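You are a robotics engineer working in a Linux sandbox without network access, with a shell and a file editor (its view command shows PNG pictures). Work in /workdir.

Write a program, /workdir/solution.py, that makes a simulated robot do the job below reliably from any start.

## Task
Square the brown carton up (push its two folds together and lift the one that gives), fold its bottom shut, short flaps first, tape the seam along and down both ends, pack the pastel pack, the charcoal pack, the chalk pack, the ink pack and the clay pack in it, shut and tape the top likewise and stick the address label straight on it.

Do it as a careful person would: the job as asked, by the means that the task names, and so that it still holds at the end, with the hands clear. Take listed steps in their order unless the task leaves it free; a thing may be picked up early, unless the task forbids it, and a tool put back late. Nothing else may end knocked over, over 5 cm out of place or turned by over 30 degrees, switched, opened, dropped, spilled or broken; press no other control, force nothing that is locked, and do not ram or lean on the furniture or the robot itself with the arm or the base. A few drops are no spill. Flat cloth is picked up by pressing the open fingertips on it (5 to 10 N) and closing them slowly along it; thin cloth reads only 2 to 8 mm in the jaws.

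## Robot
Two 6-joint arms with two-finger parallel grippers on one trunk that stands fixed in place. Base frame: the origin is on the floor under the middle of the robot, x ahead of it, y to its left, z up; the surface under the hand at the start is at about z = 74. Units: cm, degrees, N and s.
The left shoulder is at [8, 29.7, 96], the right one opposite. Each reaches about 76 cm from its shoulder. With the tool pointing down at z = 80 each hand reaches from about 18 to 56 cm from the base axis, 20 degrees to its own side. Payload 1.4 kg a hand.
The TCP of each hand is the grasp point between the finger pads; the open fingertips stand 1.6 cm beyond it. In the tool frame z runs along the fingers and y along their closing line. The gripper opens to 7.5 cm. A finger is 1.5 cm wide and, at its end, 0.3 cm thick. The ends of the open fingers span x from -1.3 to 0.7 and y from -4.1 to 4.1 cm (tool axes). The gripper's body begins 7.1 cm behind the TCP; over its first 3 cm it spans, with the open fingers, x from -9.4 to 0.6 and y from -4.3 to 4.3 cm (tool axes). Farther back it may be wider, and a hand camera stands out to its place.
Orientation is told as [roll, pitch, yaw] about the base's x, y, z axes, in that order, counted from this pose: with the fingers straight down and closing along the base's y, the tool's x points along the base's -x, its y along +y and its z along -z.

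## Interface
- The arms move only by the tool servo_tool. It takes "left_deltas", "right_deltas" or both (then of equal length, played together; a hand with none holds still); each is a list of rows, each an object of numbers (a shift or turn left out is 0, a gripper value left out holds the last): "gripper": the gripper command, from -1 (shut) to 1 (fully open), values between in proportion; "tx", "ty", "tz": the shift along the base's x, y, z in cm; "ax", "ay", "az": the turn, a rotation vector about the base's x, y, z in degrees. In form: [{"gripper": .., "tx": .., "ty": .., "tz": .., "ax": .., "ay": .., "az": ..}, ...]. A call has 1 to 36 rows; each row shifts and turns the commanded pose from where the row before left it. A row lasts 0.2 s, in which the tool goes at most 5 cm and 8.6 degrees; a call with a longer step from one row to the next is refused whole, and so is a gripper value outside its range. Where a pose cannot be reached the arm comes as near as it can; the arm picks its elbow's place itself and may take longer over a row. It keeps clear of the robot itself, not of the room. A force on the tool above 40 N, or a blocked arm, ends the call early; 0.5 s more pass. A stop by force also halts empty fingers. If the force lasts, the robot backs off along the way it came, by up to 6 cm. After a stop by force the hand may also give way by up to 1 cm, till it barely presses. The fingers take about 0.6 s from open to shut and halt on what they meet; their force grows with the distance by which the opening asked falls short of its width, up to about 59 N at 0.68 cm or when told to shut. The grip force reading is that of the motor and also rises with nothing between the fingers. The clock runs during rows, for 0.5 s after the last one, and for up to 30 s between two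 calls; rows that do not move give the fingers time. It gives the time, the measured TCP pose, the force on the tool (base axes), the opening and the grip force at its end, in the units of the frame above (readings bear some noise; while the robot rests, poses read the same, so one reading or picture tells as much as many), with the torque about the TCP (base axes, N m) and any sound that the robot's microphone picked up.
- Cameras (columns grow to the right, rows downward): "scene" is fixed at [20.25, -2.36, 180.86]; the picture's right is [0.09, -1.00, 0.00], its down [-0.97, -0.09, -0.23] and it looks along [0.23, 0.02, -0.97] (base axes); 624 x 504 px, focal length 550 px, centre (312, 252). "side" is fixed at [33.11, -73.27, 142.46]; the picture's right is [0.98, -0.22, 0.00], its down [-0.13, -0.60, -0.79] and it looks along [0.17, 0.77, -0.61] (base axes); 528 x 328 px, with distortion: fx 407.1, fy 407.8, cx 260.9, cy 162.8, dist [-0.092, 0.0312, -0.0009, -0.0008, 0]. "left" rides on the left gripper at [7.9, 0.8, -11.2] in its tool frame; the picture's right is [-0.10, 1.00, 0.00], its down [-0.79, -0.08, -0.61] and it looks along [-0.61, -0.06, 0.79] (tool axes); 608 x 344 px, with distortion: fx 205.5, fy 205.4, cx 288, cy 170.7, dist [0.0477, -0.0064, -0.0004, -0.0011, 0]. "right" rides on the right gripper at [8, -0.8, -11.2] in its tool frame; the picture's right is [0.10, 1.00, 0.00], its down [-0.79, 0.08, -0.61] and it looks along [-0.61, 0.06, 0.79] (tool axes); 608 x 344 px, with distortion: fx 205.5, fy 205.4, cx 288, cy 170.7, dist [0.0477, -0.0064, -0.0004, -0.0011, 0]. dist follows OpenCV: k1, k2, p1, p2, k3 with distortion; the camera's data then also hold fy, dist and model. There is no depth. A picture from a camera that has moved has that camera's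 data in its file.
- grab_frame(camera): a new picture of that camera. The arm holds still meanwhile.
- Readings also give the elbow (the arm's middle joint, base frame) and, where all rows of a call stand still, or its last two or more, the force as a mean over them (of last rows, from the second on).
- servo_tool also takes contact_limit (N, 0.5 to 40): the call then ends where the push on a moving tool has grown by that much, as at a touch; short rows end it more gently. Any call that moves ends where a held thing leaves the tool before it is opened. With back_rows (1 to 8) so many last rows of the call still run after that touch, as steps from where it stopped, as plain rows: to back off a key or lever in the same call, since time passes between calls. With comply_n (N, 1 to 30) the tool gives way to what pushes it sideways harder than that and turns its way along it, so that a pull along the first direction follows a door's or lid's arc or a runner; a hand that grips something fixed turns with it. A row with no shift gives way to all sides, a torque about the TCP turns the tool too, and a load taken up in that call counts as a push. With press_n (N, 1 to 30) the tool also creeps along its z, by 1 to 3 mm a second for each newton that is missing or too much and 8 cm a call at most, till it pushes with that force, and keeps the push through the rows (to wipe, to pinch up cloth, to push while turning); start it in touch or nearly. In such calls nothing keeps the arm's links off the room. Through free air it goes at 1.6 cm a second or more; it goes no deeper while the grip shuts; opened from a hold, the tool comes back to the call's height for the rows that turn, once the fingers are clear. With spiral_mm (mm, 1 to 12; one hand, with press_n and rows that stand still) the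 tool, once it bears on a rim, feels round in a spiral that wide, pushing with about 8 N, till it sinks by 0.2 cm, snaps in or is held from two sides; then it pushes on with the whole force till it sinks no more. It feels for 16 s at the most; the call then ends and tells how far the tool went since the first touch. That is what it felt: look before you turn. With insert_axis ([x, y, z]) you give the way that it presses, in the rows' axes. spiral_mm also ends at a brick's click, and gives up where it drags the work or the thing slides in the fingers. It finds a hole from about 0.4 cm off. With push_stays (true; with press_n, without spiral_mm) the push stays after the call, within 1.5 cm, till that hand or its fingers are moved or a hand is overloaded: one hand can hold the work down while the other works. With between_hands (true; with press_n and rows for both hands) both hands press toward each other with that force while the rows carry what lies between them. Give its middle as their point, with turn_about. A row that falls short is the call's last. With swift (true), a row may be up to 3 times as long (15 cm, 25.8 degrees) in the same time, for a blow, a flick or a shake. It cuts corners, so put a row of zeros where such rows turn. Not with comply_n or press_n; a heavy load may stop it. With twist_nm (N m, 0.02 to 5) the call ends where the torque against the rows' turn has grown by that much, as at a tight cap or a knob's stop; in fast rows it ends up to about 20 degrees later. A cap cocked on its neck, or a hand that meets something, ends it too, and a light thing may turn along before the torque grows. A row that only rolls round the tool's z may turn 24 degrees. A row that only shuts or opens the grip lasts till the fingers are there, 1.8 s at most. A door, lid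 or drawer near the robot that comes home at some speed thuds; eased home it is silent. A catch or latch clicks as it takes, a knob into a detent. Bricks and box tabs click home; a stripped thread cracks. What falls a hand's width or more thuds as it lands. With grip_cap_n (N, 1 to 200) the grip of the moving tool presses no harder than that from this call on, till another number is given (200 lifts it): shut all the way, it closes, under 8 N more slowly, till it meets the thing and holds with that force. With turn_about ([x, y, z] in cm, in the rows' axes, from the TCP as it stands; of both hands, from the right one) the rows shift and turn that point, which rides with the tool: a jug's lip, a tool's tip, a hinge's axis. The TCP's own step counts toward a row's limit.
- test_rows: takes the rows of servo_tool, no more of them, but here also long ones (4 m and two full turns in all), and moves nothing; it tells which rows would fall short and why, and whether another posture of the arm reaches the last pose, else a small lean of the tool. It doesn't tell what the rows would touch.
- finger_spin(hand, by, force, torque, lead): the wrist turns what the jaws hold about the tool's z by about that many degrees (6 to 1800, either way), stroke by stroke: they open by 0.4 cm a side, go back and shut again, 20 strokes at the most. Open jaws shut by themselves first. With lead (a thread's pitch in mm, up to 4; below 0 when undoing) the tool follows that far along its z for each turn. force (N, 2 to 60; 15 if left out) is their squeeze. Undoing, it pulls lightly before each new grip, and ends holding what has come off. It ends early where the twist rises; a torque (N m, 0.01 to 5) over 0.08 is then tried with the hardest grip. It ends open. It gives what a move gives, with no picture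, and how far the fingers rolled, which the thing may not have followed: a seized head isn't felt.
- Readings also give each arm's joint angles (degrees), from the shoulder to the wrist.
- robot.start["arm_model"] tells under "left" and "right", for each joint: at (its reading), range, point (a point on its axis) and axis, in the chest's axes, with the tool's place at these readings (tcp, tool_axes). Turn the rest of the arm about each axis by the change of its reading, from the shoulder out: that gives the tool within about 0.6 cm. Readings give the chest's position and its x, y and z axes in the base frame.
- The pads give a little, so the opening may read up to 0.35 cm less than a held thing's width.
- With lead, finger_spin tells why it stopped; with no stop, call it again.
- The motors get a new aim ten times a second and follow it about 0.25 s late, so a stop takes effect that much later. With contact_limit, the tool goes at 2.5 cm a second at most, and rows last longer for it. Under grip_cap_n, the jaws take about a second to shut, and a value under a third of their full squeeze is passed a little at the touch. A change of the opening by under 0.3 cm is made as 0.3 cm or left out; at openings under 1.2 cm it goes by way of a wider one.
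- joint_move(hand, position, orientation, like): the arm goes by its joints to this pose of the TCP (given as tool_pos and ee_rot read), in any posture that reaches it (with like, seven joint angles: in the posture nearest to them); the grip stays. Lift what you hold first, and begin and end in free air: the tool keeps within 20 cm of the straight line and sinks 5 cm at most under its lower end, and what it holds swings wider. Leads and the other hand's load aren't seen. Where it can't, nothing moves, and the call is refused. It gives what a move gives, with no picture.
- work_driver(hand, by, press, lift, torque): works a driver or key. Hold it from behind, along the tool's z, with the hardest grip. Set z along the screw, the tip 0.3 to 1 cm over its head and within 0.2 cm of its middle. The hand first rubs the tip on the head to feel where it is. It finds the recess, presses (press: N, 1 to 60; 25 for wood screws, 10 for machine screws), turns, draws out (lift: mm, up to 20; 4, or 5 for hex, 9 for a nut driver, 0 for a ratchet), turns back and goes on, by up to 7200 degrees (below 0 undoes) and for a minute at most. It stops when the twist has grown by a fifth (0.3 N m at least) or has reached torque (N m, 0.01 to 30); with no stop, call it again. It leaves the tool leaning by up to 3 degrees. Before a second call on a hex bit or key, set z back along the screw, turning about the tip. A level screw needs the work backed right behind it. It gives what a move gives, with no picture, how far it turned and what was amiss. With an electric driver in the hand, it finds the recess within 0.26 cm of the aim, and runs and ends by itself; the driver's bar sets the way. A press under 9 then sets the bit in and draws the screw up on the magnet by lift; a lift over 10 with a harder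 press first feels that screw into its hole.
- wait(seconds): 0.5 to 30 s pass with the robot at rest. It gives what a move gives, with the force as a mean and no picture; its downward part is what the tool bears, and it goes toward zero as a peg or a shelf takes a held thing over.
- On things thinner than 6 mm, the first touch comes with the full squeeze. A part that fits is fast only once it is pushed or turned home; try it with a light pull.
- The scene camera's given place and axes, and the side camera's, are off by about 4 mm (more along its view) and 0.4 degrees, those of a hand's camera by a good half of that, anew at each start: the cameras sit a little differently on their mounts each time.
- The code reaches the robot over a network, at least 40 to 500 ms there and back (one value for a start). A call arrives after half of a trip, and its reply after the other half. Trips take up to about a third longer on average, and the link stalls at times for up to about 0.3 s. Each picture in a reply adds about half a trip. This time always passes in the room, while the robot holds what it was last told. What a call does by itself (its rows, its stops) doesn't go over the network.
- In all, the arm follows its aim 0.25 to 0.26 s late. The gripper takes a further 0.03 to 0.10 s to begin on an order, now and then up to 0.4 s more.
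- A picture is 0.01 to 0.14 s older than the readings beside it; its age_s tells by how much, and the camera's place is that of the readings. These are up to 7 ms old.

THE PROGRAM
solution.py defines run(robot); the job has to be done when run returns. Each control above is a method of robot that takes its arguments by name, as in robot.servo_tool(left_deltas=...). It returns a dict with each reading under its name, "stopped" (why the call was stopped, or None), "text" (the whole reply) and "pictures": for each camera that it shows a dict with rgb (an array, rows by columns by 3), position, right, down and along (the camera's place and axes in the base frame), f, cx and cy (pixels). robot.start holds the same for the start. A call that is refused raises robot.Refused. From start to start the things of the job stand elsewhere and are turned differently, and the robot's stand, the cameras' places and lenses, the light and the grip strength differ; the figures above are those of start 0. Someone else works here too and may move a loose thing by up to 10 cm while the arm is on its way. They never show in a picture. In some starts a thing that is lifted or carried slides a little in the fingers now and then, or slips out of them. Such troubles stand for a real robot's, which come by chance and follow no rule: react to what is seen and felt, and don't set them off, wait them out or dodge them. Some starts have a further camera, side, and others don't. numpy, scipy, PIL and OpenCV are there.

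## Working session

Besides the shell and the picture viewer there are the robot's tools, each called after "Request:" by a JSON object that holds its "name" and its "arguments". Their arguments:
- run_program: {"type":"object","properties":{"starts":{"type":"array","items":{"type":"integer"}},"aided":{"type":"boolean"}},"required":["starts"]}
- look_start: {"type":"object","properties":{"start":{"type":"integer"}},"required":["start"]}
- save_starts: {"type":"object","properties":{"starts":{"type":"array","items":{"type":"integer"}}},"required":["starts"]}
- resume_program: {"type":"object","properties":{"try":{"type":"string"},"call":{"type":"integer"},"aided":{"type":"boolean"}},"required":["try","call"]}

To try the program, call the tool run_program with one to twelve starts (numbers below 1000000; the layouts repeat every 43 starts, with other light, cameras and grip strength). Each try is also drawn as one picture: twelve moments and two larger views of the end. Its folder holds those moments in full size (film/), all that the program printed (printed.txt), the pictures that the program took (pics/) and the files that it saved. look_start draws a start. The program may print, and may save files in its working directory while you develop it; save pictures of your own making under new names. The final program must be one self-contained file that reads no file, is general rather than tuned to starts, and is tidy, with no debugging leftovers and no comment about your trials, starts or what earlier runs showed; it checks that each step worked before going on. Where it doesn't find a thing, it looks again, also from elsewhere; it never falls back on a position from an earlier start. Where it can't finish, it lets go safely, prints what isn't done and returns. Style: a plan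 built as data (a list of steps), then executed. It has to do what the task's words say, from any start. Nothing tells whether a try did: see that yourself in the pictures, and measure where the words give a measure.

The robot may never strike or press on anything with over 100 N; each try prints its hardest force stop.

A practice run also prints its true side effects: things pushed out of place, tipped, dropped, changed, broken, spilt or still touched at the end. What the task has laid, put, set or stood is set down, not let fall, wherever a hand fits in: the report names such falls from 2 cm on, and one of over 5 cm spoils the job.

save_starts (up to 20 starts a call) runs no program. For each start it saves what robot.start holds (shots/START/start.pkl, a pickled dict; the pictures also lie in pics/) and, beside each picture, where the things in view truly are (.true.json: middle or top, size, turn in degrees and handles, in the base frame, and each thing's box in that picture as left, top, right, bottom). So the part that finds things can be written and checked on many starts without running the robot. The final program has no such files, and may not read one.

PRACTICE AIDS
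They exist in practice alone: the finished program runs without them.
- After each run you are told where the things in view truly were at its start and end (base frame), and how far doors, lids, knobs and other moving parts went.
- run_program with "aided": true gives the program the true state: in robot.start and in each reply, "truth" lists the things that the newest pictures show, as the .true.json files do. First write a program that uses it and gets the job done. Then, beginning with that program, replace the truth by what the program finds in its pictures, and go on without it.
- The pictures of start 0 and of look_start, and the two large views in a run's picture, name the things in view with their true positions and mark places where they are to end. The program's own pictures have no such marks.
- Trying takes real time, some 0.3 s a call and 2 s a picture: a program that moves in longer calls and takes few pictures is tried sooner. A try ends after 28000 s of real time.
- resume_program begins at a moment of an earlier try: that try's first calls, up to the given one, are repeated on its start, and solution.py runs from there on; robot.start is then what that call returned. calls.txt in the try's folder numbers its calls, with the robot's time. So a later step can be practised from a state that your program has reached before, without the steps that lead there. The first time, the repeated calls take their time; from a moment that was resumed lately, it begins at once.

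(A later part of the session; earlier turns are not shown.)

```bash
cd /workdir; wc -l parts/*; cat parts/p0_head* parts/p1_motion*
```

```text
    96 parts/p0_head.py
   314 parts/p1_motion.py
   148 parts/p2_sight.py
   197 parts/p3_things.py
   222 parts/p4_job.py
   289 parts/p5_square.py
   300 parts/p6_flaps.py
   270 parts/p7_tape.py
   195 parts/p8_packs.py
   154 parts/p9_plan.py
  2185 total
"""Squares up, tapes, packs, shuts and labels the brown carton.

Lengths are in cm, angles in degrees and forces in N, in the robot's base frame.
A pose is a pair (point, rotation matrix).
"""
import re

import cv2
import numpy as np
from scipy.ndimage import distance_transform_edt, map_coordinates
from scipy.optimize import minimize
from scipy.spatial.transform import Rotation

X, Y, Z = np.eye(3)
DOWN = np.diag([-1.0, 1.0, -1.0])
SIDE = {"left": 1, "right": -1}
UNMOVED = (np.zeros(3), np.eye(3))
TABLE = 74.0


class Failed(Exception):
    """A step did not work. It tells how many steps back the work has to be taken up again."""

    def __init__(self, words, back=0):
        super().__init__(words)
        self.back = back


def vec(*values):
    return np.array(values, float)


def norm(v):
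    return np.linalg.norm(v, axis=-1)


def unit(v):
    return v / norm(v)[..., None]


def sin(degrees):
    return np.sin(np.radians(degrees))


def cos(degrees):
    return np.cos(np.radians(degrees))


def heading(v):
    return np.degrees(np.arctan2(v[..., 1], v[..., 0]))


def wrap(degrees, period=360):
    return (degrees + period / 2) % period - period / 2


def turn(axis, degrees):
    return Rotation.from_rotvec(np.multiply.outer(np.radians(degrees), unit(axis))).as_matrix()


def turn_between(a, b):
    return Rotation.from_matrix(b @ a.T).as_rotvec(degrees=True)


def frame(z, x):
    """The rotation whose z axis is z and whose x axis is nearest to x."""
    z = unit(z)
    y = unit(np.cross(z, x))
    return np.stack([np.cross(y, z), y, z], -1)


def at_height(point, z):
    return vec(point[0], point[1], z)


def shifted(pose, by):
    return pose[0] + by, pose[1]


def backed(pose, by):
    """The pose drawn back along its fingers."""
    return pose[0] - by * pose[1][:, 2], pose[1]


def compose(outer, inner):
    return outer[0] + outer[1] @ inner[0], outer[1] @ inner[1]


def undo(pose):
    return -pose[0] @ pose[1], pose[1].T


def placing(spot, point, rotation):
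    """The pose that puts a spot given in tool axes on a point."""
    return point - rotation @ spot, rotation


# ---------------------------------------------------------------- the arms

UPPER_ARM, FOREARM, WRIST, HAND, HAND_OFFSET, ELBOW_KINK = 26.4, 25.22, 7.4, 16.63, 4.4, 13.76
JOINT_LOW, JOINT_HIGH = vec(-148, -88, 27, -88, 2, -118), vec(173, 118, 175, 88, 178, 118)
JOINT_STIFFNESS = vec(80, 80, 80, 10, 10, 10) * 100
OPEN, NO_LOAD = 7.5, np.zeros((0, 4))


def arm_base(hand):
    return vec(6, 30 * SIDE[hand], 96)


def forward(hand, q):
    """Tool point, tool axes and the chain shoulder, elbow, wrist, hand for joint angles (..., 6)."""
    s = SIDE[hand]
    q1, q2, q3, q4, q5, q6 = (q[..., i, None] for i in range(6))
    out = cos(q1) * X - s * sin(q1) * Y
    side = np.cross(Z, out)
    shoulder = arm_base(hand) + 2 * out
    elbow = shoulder + UPPER_ARM * (sin(q2) * out + cos(q2) * Z)
    wrist = elbow + FOREARM * (sin(q2 + q3 - ELBOW_KINK) * out + cos(q2 + q3 - ELBOW_KINK) * Z)
    link = sin(q2 + q3 + q4) * out + cos(q2 + q3 + q4) * Z
    root = wrist + WRIST * link
    z = sin(q5) * link - s * cos(q5) * side
    across = sin(q5) * side + s * cos(q5) * link
    y = cos(q6) * across - s * sin(q6) * np.cross(z, across)
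    x = np.cross(y, z)
    return root + HAND * z + HAND_OFFSET * x, np.stack([x, y, z], -1), (shoulder, elbow, wrist, root)


def inverse(hand, point, rotation):
    """Joint angles for poses, and their margin in degrees; an arm near full stretch has little margin, too."""
    s = SIDE[hand]
    x, y, z = (rotation[..., i] for i in range(3))
    d = point - HAND * z - HAND_OFFSET * x - arm_base(hand)
    out = unit(d * (1, 1, 0))
    side = np.cross(Z, out)
    swing = np.degrees(np.arcsin(np.clip((z * side).sum(-1), -1, 1)))
    pitch = np.degrees(np.arctan2(-z[..., 2], (z * out).sum(-1)))
    link = cos(pitch)[..., None] * out - sin(pitch)[..., None] * Z
    u, v = (d * out).sum(-1) - 2 - WRIST * cos(pitch), d[..., 2] + WRIST * sin(pitch)
    span = np.hypot(u, v)
    bend = np.degrees(np.arccos(np.clip((span ** 2 - UPPER_ARM ** 2 - FOREARM ** 2) / (2 * UPPER_ARM * FOREARM), -1, cos(14.5))))
    q2 = np.degrees(np.arctan2(u, v) - np.arctan2(FOREARM * sin(bend), UPPER_ARM + FOREARM * cos(bend)))
    q3 = bend + ELBOW_KINK
    across = cos(swing)[..., None] * side - sin(swing)[..., None] * link
    roll = np.degrees(np.arctan2((np.cross(across, y) * z).sum(-1), (across * y).sum(-1)))
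    q = np.stack([-s * heading(d), q2, q3, pitch - q2 - q3 + 90, 90 + s * swing, -s * roll], -1)
    slack = UPPER_ARM + FOREARM - span
    return q, np.minimum(np.minimum(q - JOINT_LOW, JOINT_HIGH - q).min(-1), 2.5 * (slack - 0.4))


def stacked(poses):
    return np.array([pose[0] for pose in poses]), np.array([pose[1] for pose in poses])


def truly(hand, q, errors):
    """The pose of an arm that reads these joint angles, given the errors of its six joints and of its place."""
    return shifted(forward(hand, q + errors[:6]), errors[6:])


def told(hand, points, rotations, errors):
    """The joint angles that an arm with these errors reads at true poses."""
    return inverse(hand, points - errors[6:], rotations)[0] - errors[:6]


def commands(hand, poses, errors):
    """What to ask of an arm with these errors; at a joint's limit, the tool's turn gives way."""
    points, rotations = stacked(poses)
    for _ in range(3):
        q = np.clip(told(hand, points, rotations, errors), JOINT_LOW + 1, JOINT_HIGH - 1)
        rotations = truly(hand, q, errors)[1]
    return list(zip(*forward(hand, q)[:2]))


def pushing(hand, pose, spot, force):
    """The aim with which the soft joints bring a spot of the tool to bear with this force at this pose."""
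    q = inverse(hand, *pose)[0]
    point, rotation, _ = forward(hand, q + np.vstack([np.zeros(6), 0.01 * np.eye(6)]))
    spots = point + rotation @ spot
    torque = (spots[1:] - spots[0]) @ force / np.radians(0.01)
    return forward(hand, np.clip(q + np.degrees(torque / JOINT_STIFFNESS), JOINT_LOW + 1, JOINT_HIGH - 1))[:2]


def bearing(hand, spot, point, rotation, force):
    """The aim with which a spot of the tool bears on a point with this force."""
    return pushing(hand, placing(spot, point, rotation), spot, force)


def hand_balls(width):
    """Balls (x, y, z, radius) in tool axes that fill the gripper and its camera."""
    finger = [(-0.3, 0.2, 1.0, 0.6), (-0.6, 0.3, -0.8, 1.0), (-2.2, 0.3, -1.0, 0.7), (-0.8, 0.7, -3.2, 1.3),
              (-3.8, 0.5, -3.4, 1.2), (-1.0, 0.9, -5.8, 1.5), (-4.0, 0.8, -5.8, 1.5), (-6.6, 0.6, -6.0, 1.3)]
    balls = [(x, s * (y + width / 2), z, r) for x, y, z, r in finger for s in (-1, 1)]
    balls += [(x, y, -8.8, 1.8) for x in (-1.2, -4.4, -7.6) for y in (-3, 0, 3)]
    balls += [(-4.4, 0, -12.5, 3.3), (1.5, 0, -12, 1.0), (4.5, 0, -12, 1.0), (8.5, 0, -12.2, 2.0)]
    return np.array(balls)


def arm_balls(hand, q, balls):
    """Centres (..., n, 3) and radii (n) of the balls of a whole arm."""
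    point, rotation, (shoulder, elbow, wrist, root) = forward(hand, q)
    motor = root + 5.2 * np.cross(unit(root - wrist), unit(np.cross(Z, wrist - arm_base(hand))))
    links = [elbow + f * (wrist - elbow) for f in (0, 0.25, 0.5, 0.75, 1)] + [root, motor, (shoulder + elbow) / 2]
    tool = point[..., None, :] + balls[:, :3] @ np.swapaxes(rotation, -1, -2)
    return np.concatenate([np.stack(links, -2), tool], -2), np.r_[5, 4, 3.6, 3.6, 4, 4, 3.4, 4.5, balls[:, 3]]


def block(centre, half, rotation=np.eye(3)):
    return vec(*centre), rotation, vec(*half)


def block_distance(solid, points):
    centre, rotation, half = solid
    d = np.abs((points - centre) @ rotation) - half
    return norm(np.maximum(d, 0)) + np.minimum(d.max(-1), 0)


BODY = {"body plate": block((-4, 0, 82.5), (20.5, 45, 3.7)), "body mast": block((-4.4, 0, 130), (2.5, 2.5, 45)),
        **{f"body {hand}": block(arm_base(hand) - 4 * Z, (5, 4.5, 7.2)) for hand in SIDE}}


def body_gap(hand, q, balls):
    """The least gap between an arm and the robot's body, or between its hand and its own upper arm."""
    centres, radii = arm_balls(hand, q, balls)
    shoulder, elbow = (point[..., None, :] for point in forward(hand, q)[2][:2])
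    tool = centres[..., -len(balls):, :] - shoulder
    share = np.clip((tool * (elbow - shoulder)).sum(-1, keepdims=True) / UPPER_ARM ** 2, 0, 1)
    gaps = [block_distance(solid, centres) - radii for solid in BODY.values()]
    return np.concatenate(gaps + [norm(tool - share * (elbow - shoulder)) - balls[:, 3] - 3.3], -1).min(-1)


def part_way(a, b, share):
    return a[0] + share * (b[0] - a[0]), Rotation.from_rotvec(share * turn_between(a[1], b[1]), degrees=True).as_matrix() @ a[1]


class Rig:
    """Moves the arms, and knows what they must keep clear of."""

    def __init__(self, robot):
        self.robot, self.reading, self.sounds = robot, robot.start, ""
        self.adrift = set()
        self.errors = dict.fromkeys(SIDE, np.zeros(9))
        self.aim, self.asked = ({hand: self.read_pose(hand) for hand in SIDE} for _ in range(2))
        self.held, self.load = dict.fromkeys(SIDE), dict.fromkeys(SIDE, NO_LOAD)
        self.solids = {"table": block((80, 0, TABLE - 5), (70, 120, 5)), **BODY}
        self.random = np.random.default_rng(0)

    def read_pose(self, hand):
        rotation = Rotation.from_euler("xyz", self.reading[hand + "_ee_rot"], degrees=True).as_matrix()
        return vec(*self.reading[hand + "_tool_pos"]), rotation @ DOWN

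    def corrected(self, hand, pose):
        return truly(hand, inverse(hand, *pose)[0], self.errors[hand])

    def pose(self, hand):
        return self.corrected(hand, self.read_pose(hand))

    def spot(self, hand, spot):
        point, rotation = self.pose(hand)
        return point + rotation @ spot

    def width(self, hand):
        return self.reading[hand + "_width"]

    def force(self, hand):
        return vec(*self.reading[hand + "_force"])

    def hold(self, hand, name, balls=NO_LOAD):
        """Keeps what a hand carries, and its bulk as balls in tool axes."""
        self.held[hand], self.load[hand] = name, balls

    def call(self, control, **arguments):
        reply = getattr(self.robot, control)(**arguments)
        self.sounds += "".join(line for line in reply["text"].splitlines() if "heard" in line)
        if "left_tool_pos" in reply:
            self.reading = reply
        return reply

    def wait(self, seconds):
        self.call("wait", seconds=seconds)

    def rows(self, hand, path):
        """The rows that lead a hand through poses, and what it has been asked after each."""
        rows, asked = [], [self.asked[hand]]
        for pose in commands(hand, path, self.errors[hand]):
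            shift, spin = pose[0] - asked[-1][0], turn_between(asked[-1][1], pose[1])
            share = 1 / max(1, norm(shift) / 4.95, norm(spin) / 8.5)
            rows.append(dict(zip(("tx", "ty", "tz", "ax", "ay", "az"), (share * np.r_[shift, spin]).round(4).tolist())))
            asked.append(part_way(asked[-1], pose, share))
        return rows, asked[1:]

    def play(self, paths, widths=None, hold=0, may_stop=False, **options):
        """Runs the hands through lists of poses, a row each. Where they may stop, it tells why they did.

        A hand that grazes the edge of its reach goes on from there.
        """
        count, done, lost = max(len(path) for path in paths.values()) + hold, 0, 0
        paths = {hand: path + path[-1:] * (count - len(path)) for hand, path in paths.items()}
        while done < count:
            parts = {hand: self.rows(hand, path[done:done + 36]) for hand, path in paths.items()}
            for hand, width in (widths or {}).items():
                parts[hand][0][0]["gripper"] = float(np.clip(2 * width / OPEN - 1, -1, 1))
            reply = self.call("servo_tool", **{hand + "_deltas": rows for hand, (rows, _) in parts.items()}, **options)
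            short = re.search(r"(left|right) hand out of reach.*?row (\d+):.*?short by ([\d.]+) cm", reply["text"])
            played, stop = int(short[2]) if short else min(36, count - done), reply["stopped"]
            done += played
            for hand, (_, asked) in parts.items():
                self.aim[hand], self.asked[hand] = (self.pose(hand), self.read_pose(hand)) if stop else (paths[hand][done - 1], asked[played - 1])
            if short and not stop:
                self.adrift.add(short[1])
                lost += float(short[3]) + 0.2
                stop = "out of reach" if lost > 3 else None
            if stop and not may_stop:
                raise Failed(f"the move was stopped: {stop}")
            if stop:
                return stop
        return None

    def rejoin(self, hand):
        """Brings a hand that has fallen short back to where it was asked to be; it has to be in free air."""
        if hand in self.adrift:
            point, rotation = self.asked[hand]
            self.call("joint_move", hand=hand, position=point.tolist(), like=self.reading[hand + "_joint angles"],
                      orientation=Rotation.from_matrix(rotation @ DOWN).as_euler("xyz", degrees=True).tolist())
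            self.adrift.remove(hand)

    def follow(self, ways, speed=3.0, spin=7.0, **options):
        """Moves the hands together on straight lines through lists of poses."""
        paths = {hand: [self.aim[hand]] for hand in ways}
        for goals in zip(*ways.values()):
            count = 1
            for hand, goal in zip(ways, goals):
                last = paths[hand][-1]
                joints = np.abs(inverse(hand, *goal)[0] - inverse(hand, *last)[0]).max()
                count = max(count, norm(goal[0] - last[0]) / speed, norm(turn_between(last[1], goal[1])) / spin, joints / 9)
            for hand, goal in zip(ways, goals):
                last = paths[hand][-1]
                paths[hand] += [part_way(last, goal, share) for share in np.linspace(0, 1, int(count + 1.9999))[1:]]
        return self.play({hand: path[1:] for hand, path in paths.items()}, **options)

    def line(self, hand, *poses, width=None, **options):
        return self.follow({hand: poses}, widths=None if width is None else {hand: width}, **options)

    def shift(self, hand, by, **options):
        return self.line(hand, shifted(self.aim[hand], by), **options)

    def grip(self, hand, width, **options):
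        if self.line(hand, self.aim[hand], width=width, hold=3, may_stop=True, **options):
            self.wait(0.5)

    def settle(self, hand, point, within=0.2, tries=2):
        """Takes out what friction and load leave between the tool and a point."""
        for _ in range(tries):
            error = point - self.pose(hand)[0]
            if norm(error) > within:
                self.shift(hand, error, hold=1)

    def clearance(self, hand, q, width=None, ignore=(), other=True):
        """The least gap between an arm, with its load, and the solids and the other arm."""
        balls = np.vstack([hand_balls(self.width(hand) if width is None else width), self.load[hand]])
        centres, radii = arm_balls(hand, q, balls)
        gaps = [(block_distance(solid, centres) - radii).min(-1) for name, solid in self.solids.items()
                if not name.startswith(ignore)]
        gaps.append(body_gap(hand, told(hand, *forward(hand, q)[:2], self.errors[hand]), balls[:len(hand_balls(0))]) - 0.7)
        if other:
            far = "right" if hand == "left" else "left"
            balls = np.vstack([hand_balls(self.width(far)), self.load[far]])
            others, sizes = arm_balls(far, inverse(far, *self.pose(far))[0], balls)
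            squares = (centres ** 2).sum(-1)[..., None] + (others ** 2).sum(-1) - 2 * centres @ others.T
            gaps.append((np.sqrt(np.maximum(squares, 0)) - radii[:, None] - sizes).min((-1, -2)) - 1)
        return np.min(gaps, 0)

    def route(self, hand, goal, width, ignore):
        """Joint angles through which an arm gets to a pose with room to spare."""
        (start, _), (end, margin) = inverse(hand, *self.aim[hand]), inverse(hand, *goal)
        if margin < 0:
            raise Failed(f"the {hand} arm cannot reach {goal[0].round()}")
        ends = self.clearance(hand, np.array([start, end]), width, ignore)
        f = np.linspace(0, 1, 25)
        wanted = np.minimum(3, np.minimum(ends[0] - 0.3 + 8 * f, ends[1] - 0.3 + 8 * (1 - f)))
        mix = np.array([np.interp(f, (0, 1 / 3, 2 / 3, 1), row) for row in np.eye(4)]).T
        best, cost, spread = start + np.linspace(0, 1, 4)[:, None] * (end - start), np.inf, 0
        for spread in (0, 15, 25, 25, 15, 30, 10, 20, 10, 30, 10, 5):
            ways = best + np.zeros((60 if spread else 1, 1, 1))
            ways[:, 1:3] += spread * self.random.normal(size=(len(ways), 1, 6)) * (0.7, 1, 1, 1, 1, 0.5)
            ways[:, 1:3] += spread * self.random.normal(size=(len(ways), 2, 6)) * 0.4
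            ways[:, 1:3] = np.clip(ways[:, 1:3], JOINT_LOW + (5, 60, 32, 2, 8, 0), JOINT_HIGH - (5, 5, 4, 2, 8, 0))
            lack = np.maximum(wanted - self.clearance(hand, mix @ ways, width, ignore), 0).max(-1)
            costs = 400 * lack + np.abs(np.diff(ways, axis=1)).max(-1).sum(-1)
            if costs.min() < cost:
                best, cost, short = ways[costs.argmin()], costs.min(), lack[costs.argmin()]
            if short < 0.2:
                break
        if short > 2:
            raise Failed(f"the {hand} arm finds no free way to {goal[0].round()}")
        return best

    def travel(self, hand, goal, width=None, ignore=(), speed=4.6, spin=8.0, hold=0):
        """Moves a hand through free air, round what is in the way."""
        way = self.route(hand, goal, None if width is None else max(width, self.width(hand)), ignore)
        f = np.linspace(0, 3, 241)
        q = np.array([np.interp(f, range(4), joint) for joint in way.T]).T
        points, rotations, _ = forward(hand, q)
        spins = Rotation.from_matrix(rotations[1:] @ np.swapaxes(rotations[:-1], 1, 2)).magnitude()
        rows = np.max([norm(np.diff(points, axis=0)) / speed, np.degrees(spins) / spin, np.abs(np.diff(q, axis=0)).max(1) / 10], 0)
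        rows = np.r_[0, np.cumsum(rows * np.interp(f[1:], (0, 0.3, 2.6, 3), (1.6, 1, 1, 1.8)) + 1e-6)]
        marks = np.interp(np.linspace(0, rows[-1], int(rows[-1]) + 2)[1:], rows, f)
        points, rotations, _ = forward(hand, np.array([np.interp(marks, range(4), joint) for joint in way.T]).T)
        self.play({hand: list(zip(points, rotations))}, None if width is None else {hand: width}, hold)
        if self.clearance(hand, way[-1], width, ignore) > 2:
            self.rejoin(hand)
```

```bash
cd /workdir; cat parts/p2* parts/p3* 
```

```text
# ---------------------------------------------------------------- pictures

# Hues as (log red/green, log blue/green), counted from the blue mat's.
HUES = {
    "mat": [(0, 0), (0.08, -0.03), (-0.06, 0.04)],
    "grey": [(0.24, -0.17), (0.32, -0.25)],
    "brown": [(0.48, -0.48), (0.56, -0.58)],
    "orange": [(0.7, -0.72), (0.82, -0.95), (0.92, -1.3)],
    "yellow": [(0.42, -0.9), (0.5, -1.3)],
    "red": [(0.72, -0.3), (1.0, -0.34), (1.35, -0.5)],
    "green": [(0.05, -0.42), (-0.15, -0.56), (-0.35, -0.72)],
    "blue": [(0.1, 0.17), (0, 0.3), (-0.12, 0.45)],
}
COLOURS = list(HUES) + ["dark", "white", "hidden"]
HIDDEN = COLOURS.index("hidden")
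MAT_TONE = vec(-0.25, 0.16, 4.7)
CORNERS = np.array([(x, y, z) for x in (-1, 1) for y in (-1, 1) for z in (-1, 1)])


def colour_map(rgb):
    """For each pixel, its place in COLOURS."""
    log = np.log(cv2.GaussianBlur(rgb.astype(np.float32), (0, 0), 0.6) + 4)
    tone = np.stack([log[..., 0] - log[..., 1], log[..., 2] - log[..., 1], log.mean(-1)], -1)
    mat = (norm(tone[..., :2] - MAT_TONE[:2]) < 0.2) & (tone[..., 2] > 3.8)
    tone -= np.median(tone[mat], 0) if mat.sum() > 3000 else MAT_TONE
    colours = np.argmin([np.min([np.hypot(tone[..., 0] - a, tone[..., 1] - b) for a, b in hues], 0) for hues in HUES.values()], 0)
    mat = (norm(tone[..., :2]) < 0.1).astype(np.float32)
    light = tone[..., 2] - cv2.blur(mat * tone[..., 2], (51, 51)) / (cv2.blur(mat, (51, 51)) + 0.02)
    grey = colours == COLOURS.index("grey")
    colours[grey & (light < -0.3)] = COLOURS.index("dark")
    colours[grey & (light > 0.3)] = COLOURS.index("white")
    return colours.astype(np.uint8)


def corners(solid):
    centre, rotation, half = solid
    return centre + (CORNERS * half) @ rotation.T


def hand_parts(pose, width):
    """The fingers and the gripper's body as convex sets of points."""
    finger = np.array([(x, y, z) for z, wide, thick in ((1.8, 1.2, 0.5), (-4.5, 7, 2.4), (-7.1, 9, 2.4))
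                       for x in (0.9, -wide) for y in (width / 2 - 0.15, width / 2 + thick)])
    body = corners(block((-4.4, 0, -8.6), (5.2, 5.5, 1.7)))
    return [pose[0] + part @ pose[1].T for part in (finger, finger * (1, -1, 1), body)]


class View:
    """A picture sorted into colours, with the robot's own arms blanked."""

    def __init__(self, picture, rig=None, correction=UNMOVED):
        rotation = Rotation.from_matrix(np.array([picture[name] for name in ("right", "down", "along")]).T).as_matrix()
        self.origin, self.axes = compose(correction, (vec(*picture["position"]), rotation))
        self.focal = vec(picture["f"], picture.get("fy", picture["f"]))
        self.centre = vec(picture["cx"], picture["cy"])
        self.rgb = picture["rgb"]
        if "dist" in picture:
            matrix = np.array([(self.focal[0], 0, self.centre[0]), (0, self.focal[1], self.centre[1]), (0, 0, 1)])
            self.rgb = cv2.undistort(self.rgb, matrix, vec(*picture["dist"]))
        self.colours = colour_map(self.rgb)
        hidden = (self.rgb.max(-1) == 0).astype(np.uint8) if "dist" in picture else np.zeros_like(self.colours)
        for hand in SIDE if rig else ():
            pose = rig.pose(hand)
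            hidden |= self.outline(hand_parts(pose, rig.width(hand)))
            if norm(pose[0] - self.origin) > 15:
                centres, radii = arm_balls(hand, inverse(hand, *pose)[0], hand_balls(0)[-4:])
                for pixel, depth, radius in zip(self.project(centres), self.depth(centres), radii + 1):
                    if depth > radius:
                        cv2.circle(hidden, tuple(pixel.astype(int).tolist()), int(self.focal[0] * radius / depth), 1, -1)
        self.colours[hidden > 0] = HIDDEN

    def depth(self, points):
        return (points - self.origin) @ self.axes[:, 2]

    def project(self, points):
        local = (points - self.origin) @ self.axes
        return self.centre + self.focal * np.clip(local[..., :2] / np.maximum(local[..., 2:], 0.5), -20, 20)

    def on_level(self, pixels, z):
        """Where the sight lines of pixels meet a height."""
        rays = np.concatenate([(pixels - self.centre) / self.focal, np.ones_like(pixels[..., :1])], -1) @ self.axes.T
        return self.origin + rays * (z - self.origin[2]) / np.minimum(rays[..., 2:], -1e-3)

    def weights(self, other=0.0, **weights):
        return np.array([weights.get(name, 0 if name == "hidden" else other) for name in COLOURS], np.float32)[self.colours]

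    def colour_at(self, points):
        pixels = self.project(points).round().astype(int)
        inside = ((pixels >= 0) & (pixels < self.colours.shape[::-1])).all(-1)
        pixels = pixels * inside[..., None]
        return np.array(COLOURS)[np.where(inside, self.colours[pixels[..., 1], pixels[..., 0]], HIDDEN)]

    def outline(self, parts):
        """The pixels that convex sets of points cover."""
        mask = np.zeros_like(self.colours)
        for part in parts:
            if self.depth(part).max() > 1:
                cv2.fillConvexPoly(mask, cv2.convexHull((self.project(part) * 16).round().astype(np.int32)), 1, shift=4)
        return mask

    def blank(self, *solids):
        self.colours[self.outline([corners(solid) for solid in solids]) > 0] = HIDDEN

    def share(self, parts, *colours):
        """The part of an outline's visible pixels that has one of these colours, and their number."""
        seen = self.colours[(self.outline(parts) > 0) & (self.colours != HIDDEN)]
        return np.isin(seen, [COLOURS.index(name) for name in colours]).sum() / max(len(seen), 1), len(seen)

    def patches(self, z, least, *colours):
        """The points, at a height, of each patch of these colours that covers so many square cm; largest first."""
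        mask = np.isin(self.colours, [COLOURS.index(name) for name in colours]).astype(np.uint8)
        mask = cv2.morphologyEx(cv2.morphologyEx(mask, cv2.MORPH_OPEN, np.ones((2, 2))), cv2.MORPH_CLOSE, np.ones((3, 3)))
        count, labels, stats, _ = cv2.connectedComponentsWithStats(mask)
        found = []
        for label in 1 + np.flatnonzero(stats[1:, 4] > 12):
            points = self.on_level(np.argwhere(labels == label)[:, ::-1].astype(float), z)
            area = np.sum(self.depth(points) ** 3) / self.focal.prod() / (self.origin[2] - z)
            if area > least:
                found.append((area, points))
        return [points for _, points in sorted(found, key=lambda item: -item[0])]

    def spots(self, z, apart, *colours):
        """The thickest spots of these colours, at a height and so far apart."""
        mask = np.isin(self.colours, [COLOURS.index(name) for name in colours]).astype(np.uint8)
        thickness = cv2.distanceTransform(cv2.morphologyEx(mask, cv2.MORPH_CLOSE, np.ones((2, 2))), cv2.DIST_L2, 5)
        rows, columns = np.nonzero((thickness >= cv2.dilate(thickness, np.ones((7, 7)))) & (thickness > 1.5))
        points = self.on_level(np.stack([columns, rows], -1).astype(float), z)
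        sizes, found = thickness[rows, columns] * self.depth(points) / self.focal[0], []
        for i in np.argsort(-sizes):
            if 0.45 < sizes[i] < 5 and all(norm(points[i, :2] - other) > apart for other in found):
                found.append(points[i, :2])
        return found

    def fit(self, layers, starts, steps, doubt=lambda values: 0):
        """The values with which a shape best covers its colours.

        Each layer is a function from values to convex parts, with a weight for each pixel.
        """
        def cost(values):
            return doubt(values) - sum(cv2.sumElems(cv2.copyTo(weights, self.outline(shape(values))))[0] for shape, weights in layers)

        def refine(values, scale):
            simplex = values + scale * np.vstack([np.zeros(len(steps)), np.diag(steps)])
            return minimize(cost, values, method="Nelder-Mead", options=dict(initial_simplex=simplex, xatol=0.1 * scale, fatol=1e9)).x

        best = min((refine(values, 1) for values in sorted((vec(*start) for start in starts), key=cost)[:4]), key=cost)
        return refine(refine(best, 0.5), 0.25)

# ---------------------------------------------------------------- the things; a place is (x, y, yaw)

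PACKS = {"pastel": ("orange", vec(8.5, 5.6, 2.4)), "charcoal": ("dark", vec(10, 4, 2.2)),
         "chalk": ("green", vec(8.2, 5.2, 2.8)), "ink": ("blue", vec(6.2, 4.2, 4)), "clay": ("red", vec(7, 4.5, 2.4))}
LABEL, LABEL_Z = vec(11.4, 7.6, 0), 81.5
GUN_Z, ROLL, ROLLER, GUN_WEIGHT_AT = 76.9, vec(13, 2.6, 0), vec(23.5, -3.5, 0), vec(11, 1, 0)
HANDLE = block((0.3, 0, 0), (6.3, 1.15, 1.5))
HALF_LONG, HALF_SHORT, FLAP = 11.2, 7.7, 7.5
FLAPS = ("left", "right", "near", "far")
BOTTOM_UP, UPRIGHT, LID = 91.3, 83.9, 0.55  # the heights of the upper short flaps' creases, and of the shut lid over them


def on(place, local, z=0):
    """Points given in a place's own axes, their heights counted from z."""
    return vec(place[0], place[1], z) + np.asarray(local) @ turn(Z, place[2]).T


def standing(place, size, floor=TABLE):
    return block((place[0], place[1], floor + size[2] / 2), vec(*size) / 2, turn(Z, place[2]))


def disc(centre, radius, low, high):
    return np.array([centre + vec(radius * cos(a), radius * sin(a), z) for a in range(0, 360, 20) for z in (low, high)])


def flat_panels(place):
    panels = ((7.5, 22, 25.3, 0.2), (-11, 15, 24.5, 0.4), (11, 15, 24.5, 0.8), (-7.5, 22, 25.3, 1.1))
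    return [block(on(place, (s, 0, up), TABLE), (long / 2, wide / 2, 0.18), turn(Z, place[2])) for s, long, wide, up in panels]


def flat_shape(place):
    return [corners(panel) for panel in flat_panels(place)]


def gun_handle(place):
    return [on(place, corners(HANDLE), GUN_Z), on(place, disc(ROLL, 3.6, 2.7, 2.8), GUN_Z)]


def gun_roll(place):
    return [on(place, disc(ROLL, 5.3, -2.4, 2.4), GUN_Z)]


def label_shape(place, z=LABEL_Z):
    return [corners(standing(place, LABEL, z))]


def middle(points):
    return points[:, :2].mean(0)


def find_flat(view, near=None):
    """The place of the flat carton; its yaw runs along its length, to the left."""
    weights = view.weights(brown=1, mat=-1)
    spots = [near[:2]] if near is not None else [middle(p) for p in view.patches(TABLE, 60, "brown") if middle(p)[0] < 70]
    starts = [(x + dx, y + dy, yaw) for x, y in spots[:3] for dx in (-4, 0, 4) for dy in (-4, 0, 4) for yaw in range(50, 131, 10)]
    if starts:
        place = view.fit([(flat_shape, weights)], starts, (2, 2, 5))
        if view.share(flat_shape(place), "brown")[0] > 0.85:
            return place
    return None


def axes(place):
    """The ways along the carton to its left end, and across it away from the robot."""
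    return turn(Z, place[2]) @ X, turn(Z, place[2]) @ -Y


def tube_shape(place):
    """The walls of the squared carton that lies on a long side; a fourth value is the angle at its corners."""
    along, across = axes(place)
    foot = [at_height(place, TABLE) + side * HALF_LONG * along for side in (-1, 1)]
    ring = foot + [point + 2 * HALF_SHORT * (sin(place[3]) * Z + cos(place[3]) * along) for point in foot[::-1]]
    return [np.array([point + end * across for point in (ring[i - 1], ring[i]) for end in (-12.4, 12.4)]) for i in range(4)]


def carton_shape(place, crease, flaps):
    """The standing carton with its flaps folded by these angles; a fourth value is the angle at its corners."""
    a, b = turn(Z, place[2] + (90 - place[3]) / 2) @ X * HALF_LONG, turn(Z, place[2] + (90 + place[3]) / 2) @ X * HALF_SHORT
    parts, floor = [], []
    for out, edge, angle in zip((a, -a, b, -b), (b, b, a, a), (flaps[name] for name in FLAPS)):
        rim = at_height(place, crease + 0.2) + out + np.array([edge, -edge])
        inward = -unit(out - edge * (out @ edge) / (edge @ edge))
        floor.append(rim - (crease + 0.2 - TABLE) * Z)
        parts += [np.vstack([rim, floor[-1]]), np.vstack([rim, rim + FLAP * (cos(angle) * Z + sin(angle) * inward)])]
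    return parts + [np.vstack(floor)] * (crease == UPRIGHT)


def find_brown(view, shape, near, slack=4):
    """The place and corner angle with which a shape of the carton fits the picture."""
    weights = view.weights(brown=1, orange=0.5, mat=-1)
    expected, scale = np.r_[near[:3], 90], vec(1, 1, 4, slack)
    far = [middle(patch) for patch in view.patches(TABLE + 10, 80, "brown", "orange") if norm(middle(patch) - near[:2]) < 25]
    for starts in ([expected + (x, y, yaw, 0) for x in (-2, 0, 2) for y in (-2, 0, 2) for yaw in (-10, 0, 10)],
                   [(x, y, near[2] + yaw, 90) for x, y in far[:2] for yaw in range(-90, 90, 15)]):
        if starts:
            place = view.fit([(shape, weights)], starts, (1, 1, 4, 4), lambda values: 4 * np.abs((values - expected) / scale).sum())
            bare, count = view.share(shape(place), "mat")
            brown = view.share(shape(place), "brown", "orange")[0]
            if bare < 0.06 and brown > 0.55 and count > 0.15 * view.outline(shape(place)).sum():
                return place
    return None


def find_pack(view, name, likely, floor=TABLE):
    """The place of a pack that lies flat at a height, at a spot that is likely."""
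    colour, size = PACKS[name]

    def shape(place, grown=0):
        return [corners(standing(place, size + (grown, grown, 0), floor))]

    def band(place):
        return [on(place, size * [(x, y, 1) for x in (0.14, 0.42) for y in (-0.46, 0.46)], floor)]

    body = view.weights(-1, **{"grey": 0.3, "white": 0.3, "brown": -0.7, colour: 1})
    layers = [(shape, 1.3 * body), (lambda place: shape(place, 1.6), -0.3 * body), (band, view.weights(white=0.7, **{colour: -0.7}))]
    best, best_mark = None, 0.55
    for x, y in [spot for spot in view.spots(floor + size[2], 4, colour) if likely(spot)][:8]:
        starts = [(x + d * cos(yaw), y + d * sin(yaw), yaw) for yaw in range(0, 360, 20) for d in (0, 1.5, 3)]
        place = view.fit(layers, starts, (1, 1, 8))
        (own, count), (wide, wide_count) = (view.share(shape(place, grown), colour, "white", "grey") for grown in (0, 2.4))
        spill = (wide * wide_count - own * count) / max(wide_count - count, 1)
        mark = min(own, 3 * view.share(shape(place), colour)[0], 0.2 + view.share(band(place), "white", "grey")[0],
                   1.3 * count / max(view.outline(shape(place)).sum(), 1)) - 0.6 * max(spill - 0.25, 0)
        if mark > best_mark:
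            best, best_mark = place, mark
    return best


def find_gun(view, near=None):
    """The place of the tape gun's handle; its yaw points to the nose."""
    layers = [(gun_handle, view.weights(-1, red=1)), (gun_roll, view.weights(-1, red=0.5, orange=1, yellow=0.5, brown=0.4))]
    spots = [middle(patch) for patch in view.patches(GUN_Z + 2, 8, "red")]
    starts = [(*(spot - turn(Z, yaw)[:2] @ part), yaw) for spot in spots for part in (0 * ROLL, ROLL) for yaw in range(-180, 180, 15)]
    starts = starts if near is None else [near] + [start for start in starts if norm(near[:2] - start[:2]) < 14]
    if starts:
        place = view.fit(layers, starts, (1, 1, 5))
        (red, count), (roll, _) = view.share(gun_handle(place)[:1], "red"), view.share(gun_roll(place), "red", "orange", "brown")
        if red > 0.7 and roll > 0.7 and count > 0.4 * view.outline(gun_handle(place)[:1]).sum() > 0:
            return place
    return None


def find_sway(view, gun):
    """How far sideways the roller of the carried gun lies from where it would with the gun at this pose."""
    def swayed(points, values):
        return gun[0] + ((points - 5 * X) @ turn(Y, values[1]).T + (5, values[2], values[0])) @ gun[1].T

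    def shape(points):
        return lambda values: [swayed(points, values)]

    roll = shape(disc(ROLL, 5.3, -2.4, 2.4))
    layers = [(roll, view.weights(-1, orange=1, yellow=1, red=0.5, brown=-0.3, white=0)),
              (shape(corners(HANDLE)), view.weights(-1, red=1, dark=-0.05, grey=-0.1, orange=-0.2))]
    values = view.fit(layers, [(0, pitch, 0) for pitch in (-7, 0, 7)], (0.5, 3, 0.7), lambda values: 3 * np.sum((values / (0.5, 5, 0.8)) ** 2))
    share, count = view.share(roll(values), "orange", "yellow", "red")
    return (swayed(ROLLER, values) - swayed(ROLLER, 0 * values)) @ gun[1][:, 2] if share > 0.4 and count > 300 else None


def find_label(view, z=LABEL_Z, near=None):
    """The place of the address label; its yaw runs along its length."""
    weights = view.weights(-1, white=1, grey=-0.2, dark=-0.5)
    best, best_mark = None, 0.45
    for patch in view.patches(z, 25, "white"):
        x, y = middle(patch)
        if np.ptp(patch, axis=0).max() > 20 or (norm(near[:2] - (x, y)) > 14 if near is not None else not (45 < x < 95 and -45 < y < 5)):
            continue
        place = view.fit([(lambda p: label_shape(p, z), weights)], [(x, y, yaw) for yaw in range(-90, 90, 10)], (1, 1, 5))
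        rim = on(place, [(x, y, 0) for x in range(-2, 7) for y in (-4.8, 4.8)], z)
        mark = view.share(label_shape(place, z), "white", "grey")[0] - np.mean(view.colour_at(rim) == "white")
        if mark > best_mark:
            best, best_mark = vec(place[0], place[1], wrap(place[2], 180)), mark
    return best


def find_room(view):
    """The table's front edge, and solids for the wall, the board and the cloth."""
    patches = view.patches(TABLE, 40, "mat")
    if not patches:
        raise Failed("the table is not in view")
    mat = np.vstack([patch for patch in patches if abs(middle(patch)[1] - 5) < 50 and 15 < middle(patch)[0] < 95])
    front, left = np.percentile(mat[:, 0], 0.3), np.percentile(mat[:, 1], 99.8)
    lines = np.arange(0, 31, 3)
    ends = np.array([np.max(mat[abs(mat[:, 1] - y) < 1, 0], initial=55) for y in lines])
    slope = np.median([(ends[j] - ends[i]) / (lines[j] - lines[i]) for j in range(len(lines)) for i in range(j)])
    board = (np.median(ends - slope * lines), 0, -np.degrees(np.arctan(np.clip(slope, -0.3, 0.3))))
    right = max([y for y in range(-20, 0) if view.colour_at(on(board, (3.5, y, 0), TABLE)) == "mat"], default=-20)
    solids = {"wall": block((50, max(left, 40) + 6, 110), (90, 5, 60)),
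              "board": block(on(board, (5, right + 30, 95)), (5, 30, 21), turn(Z, board[2]))}
    cloth = [patch for patch in view.patches(TABLE + 2, 25, "yellow") if middle(patch)[1] < -30]
    low, high = np.percentile(cloth[0], (0.5, 99.5), axis=0) if cloth else (vec(35, -70, 76), vec(65, -42, 76))
    solids["cloth"] = block((low + high) / 2, (high - low) / 2 + (0, 0, 3))
    return front, solids


def around(place, distance):
    return lambda spot: norm(spot - place[:2]) < distance
```

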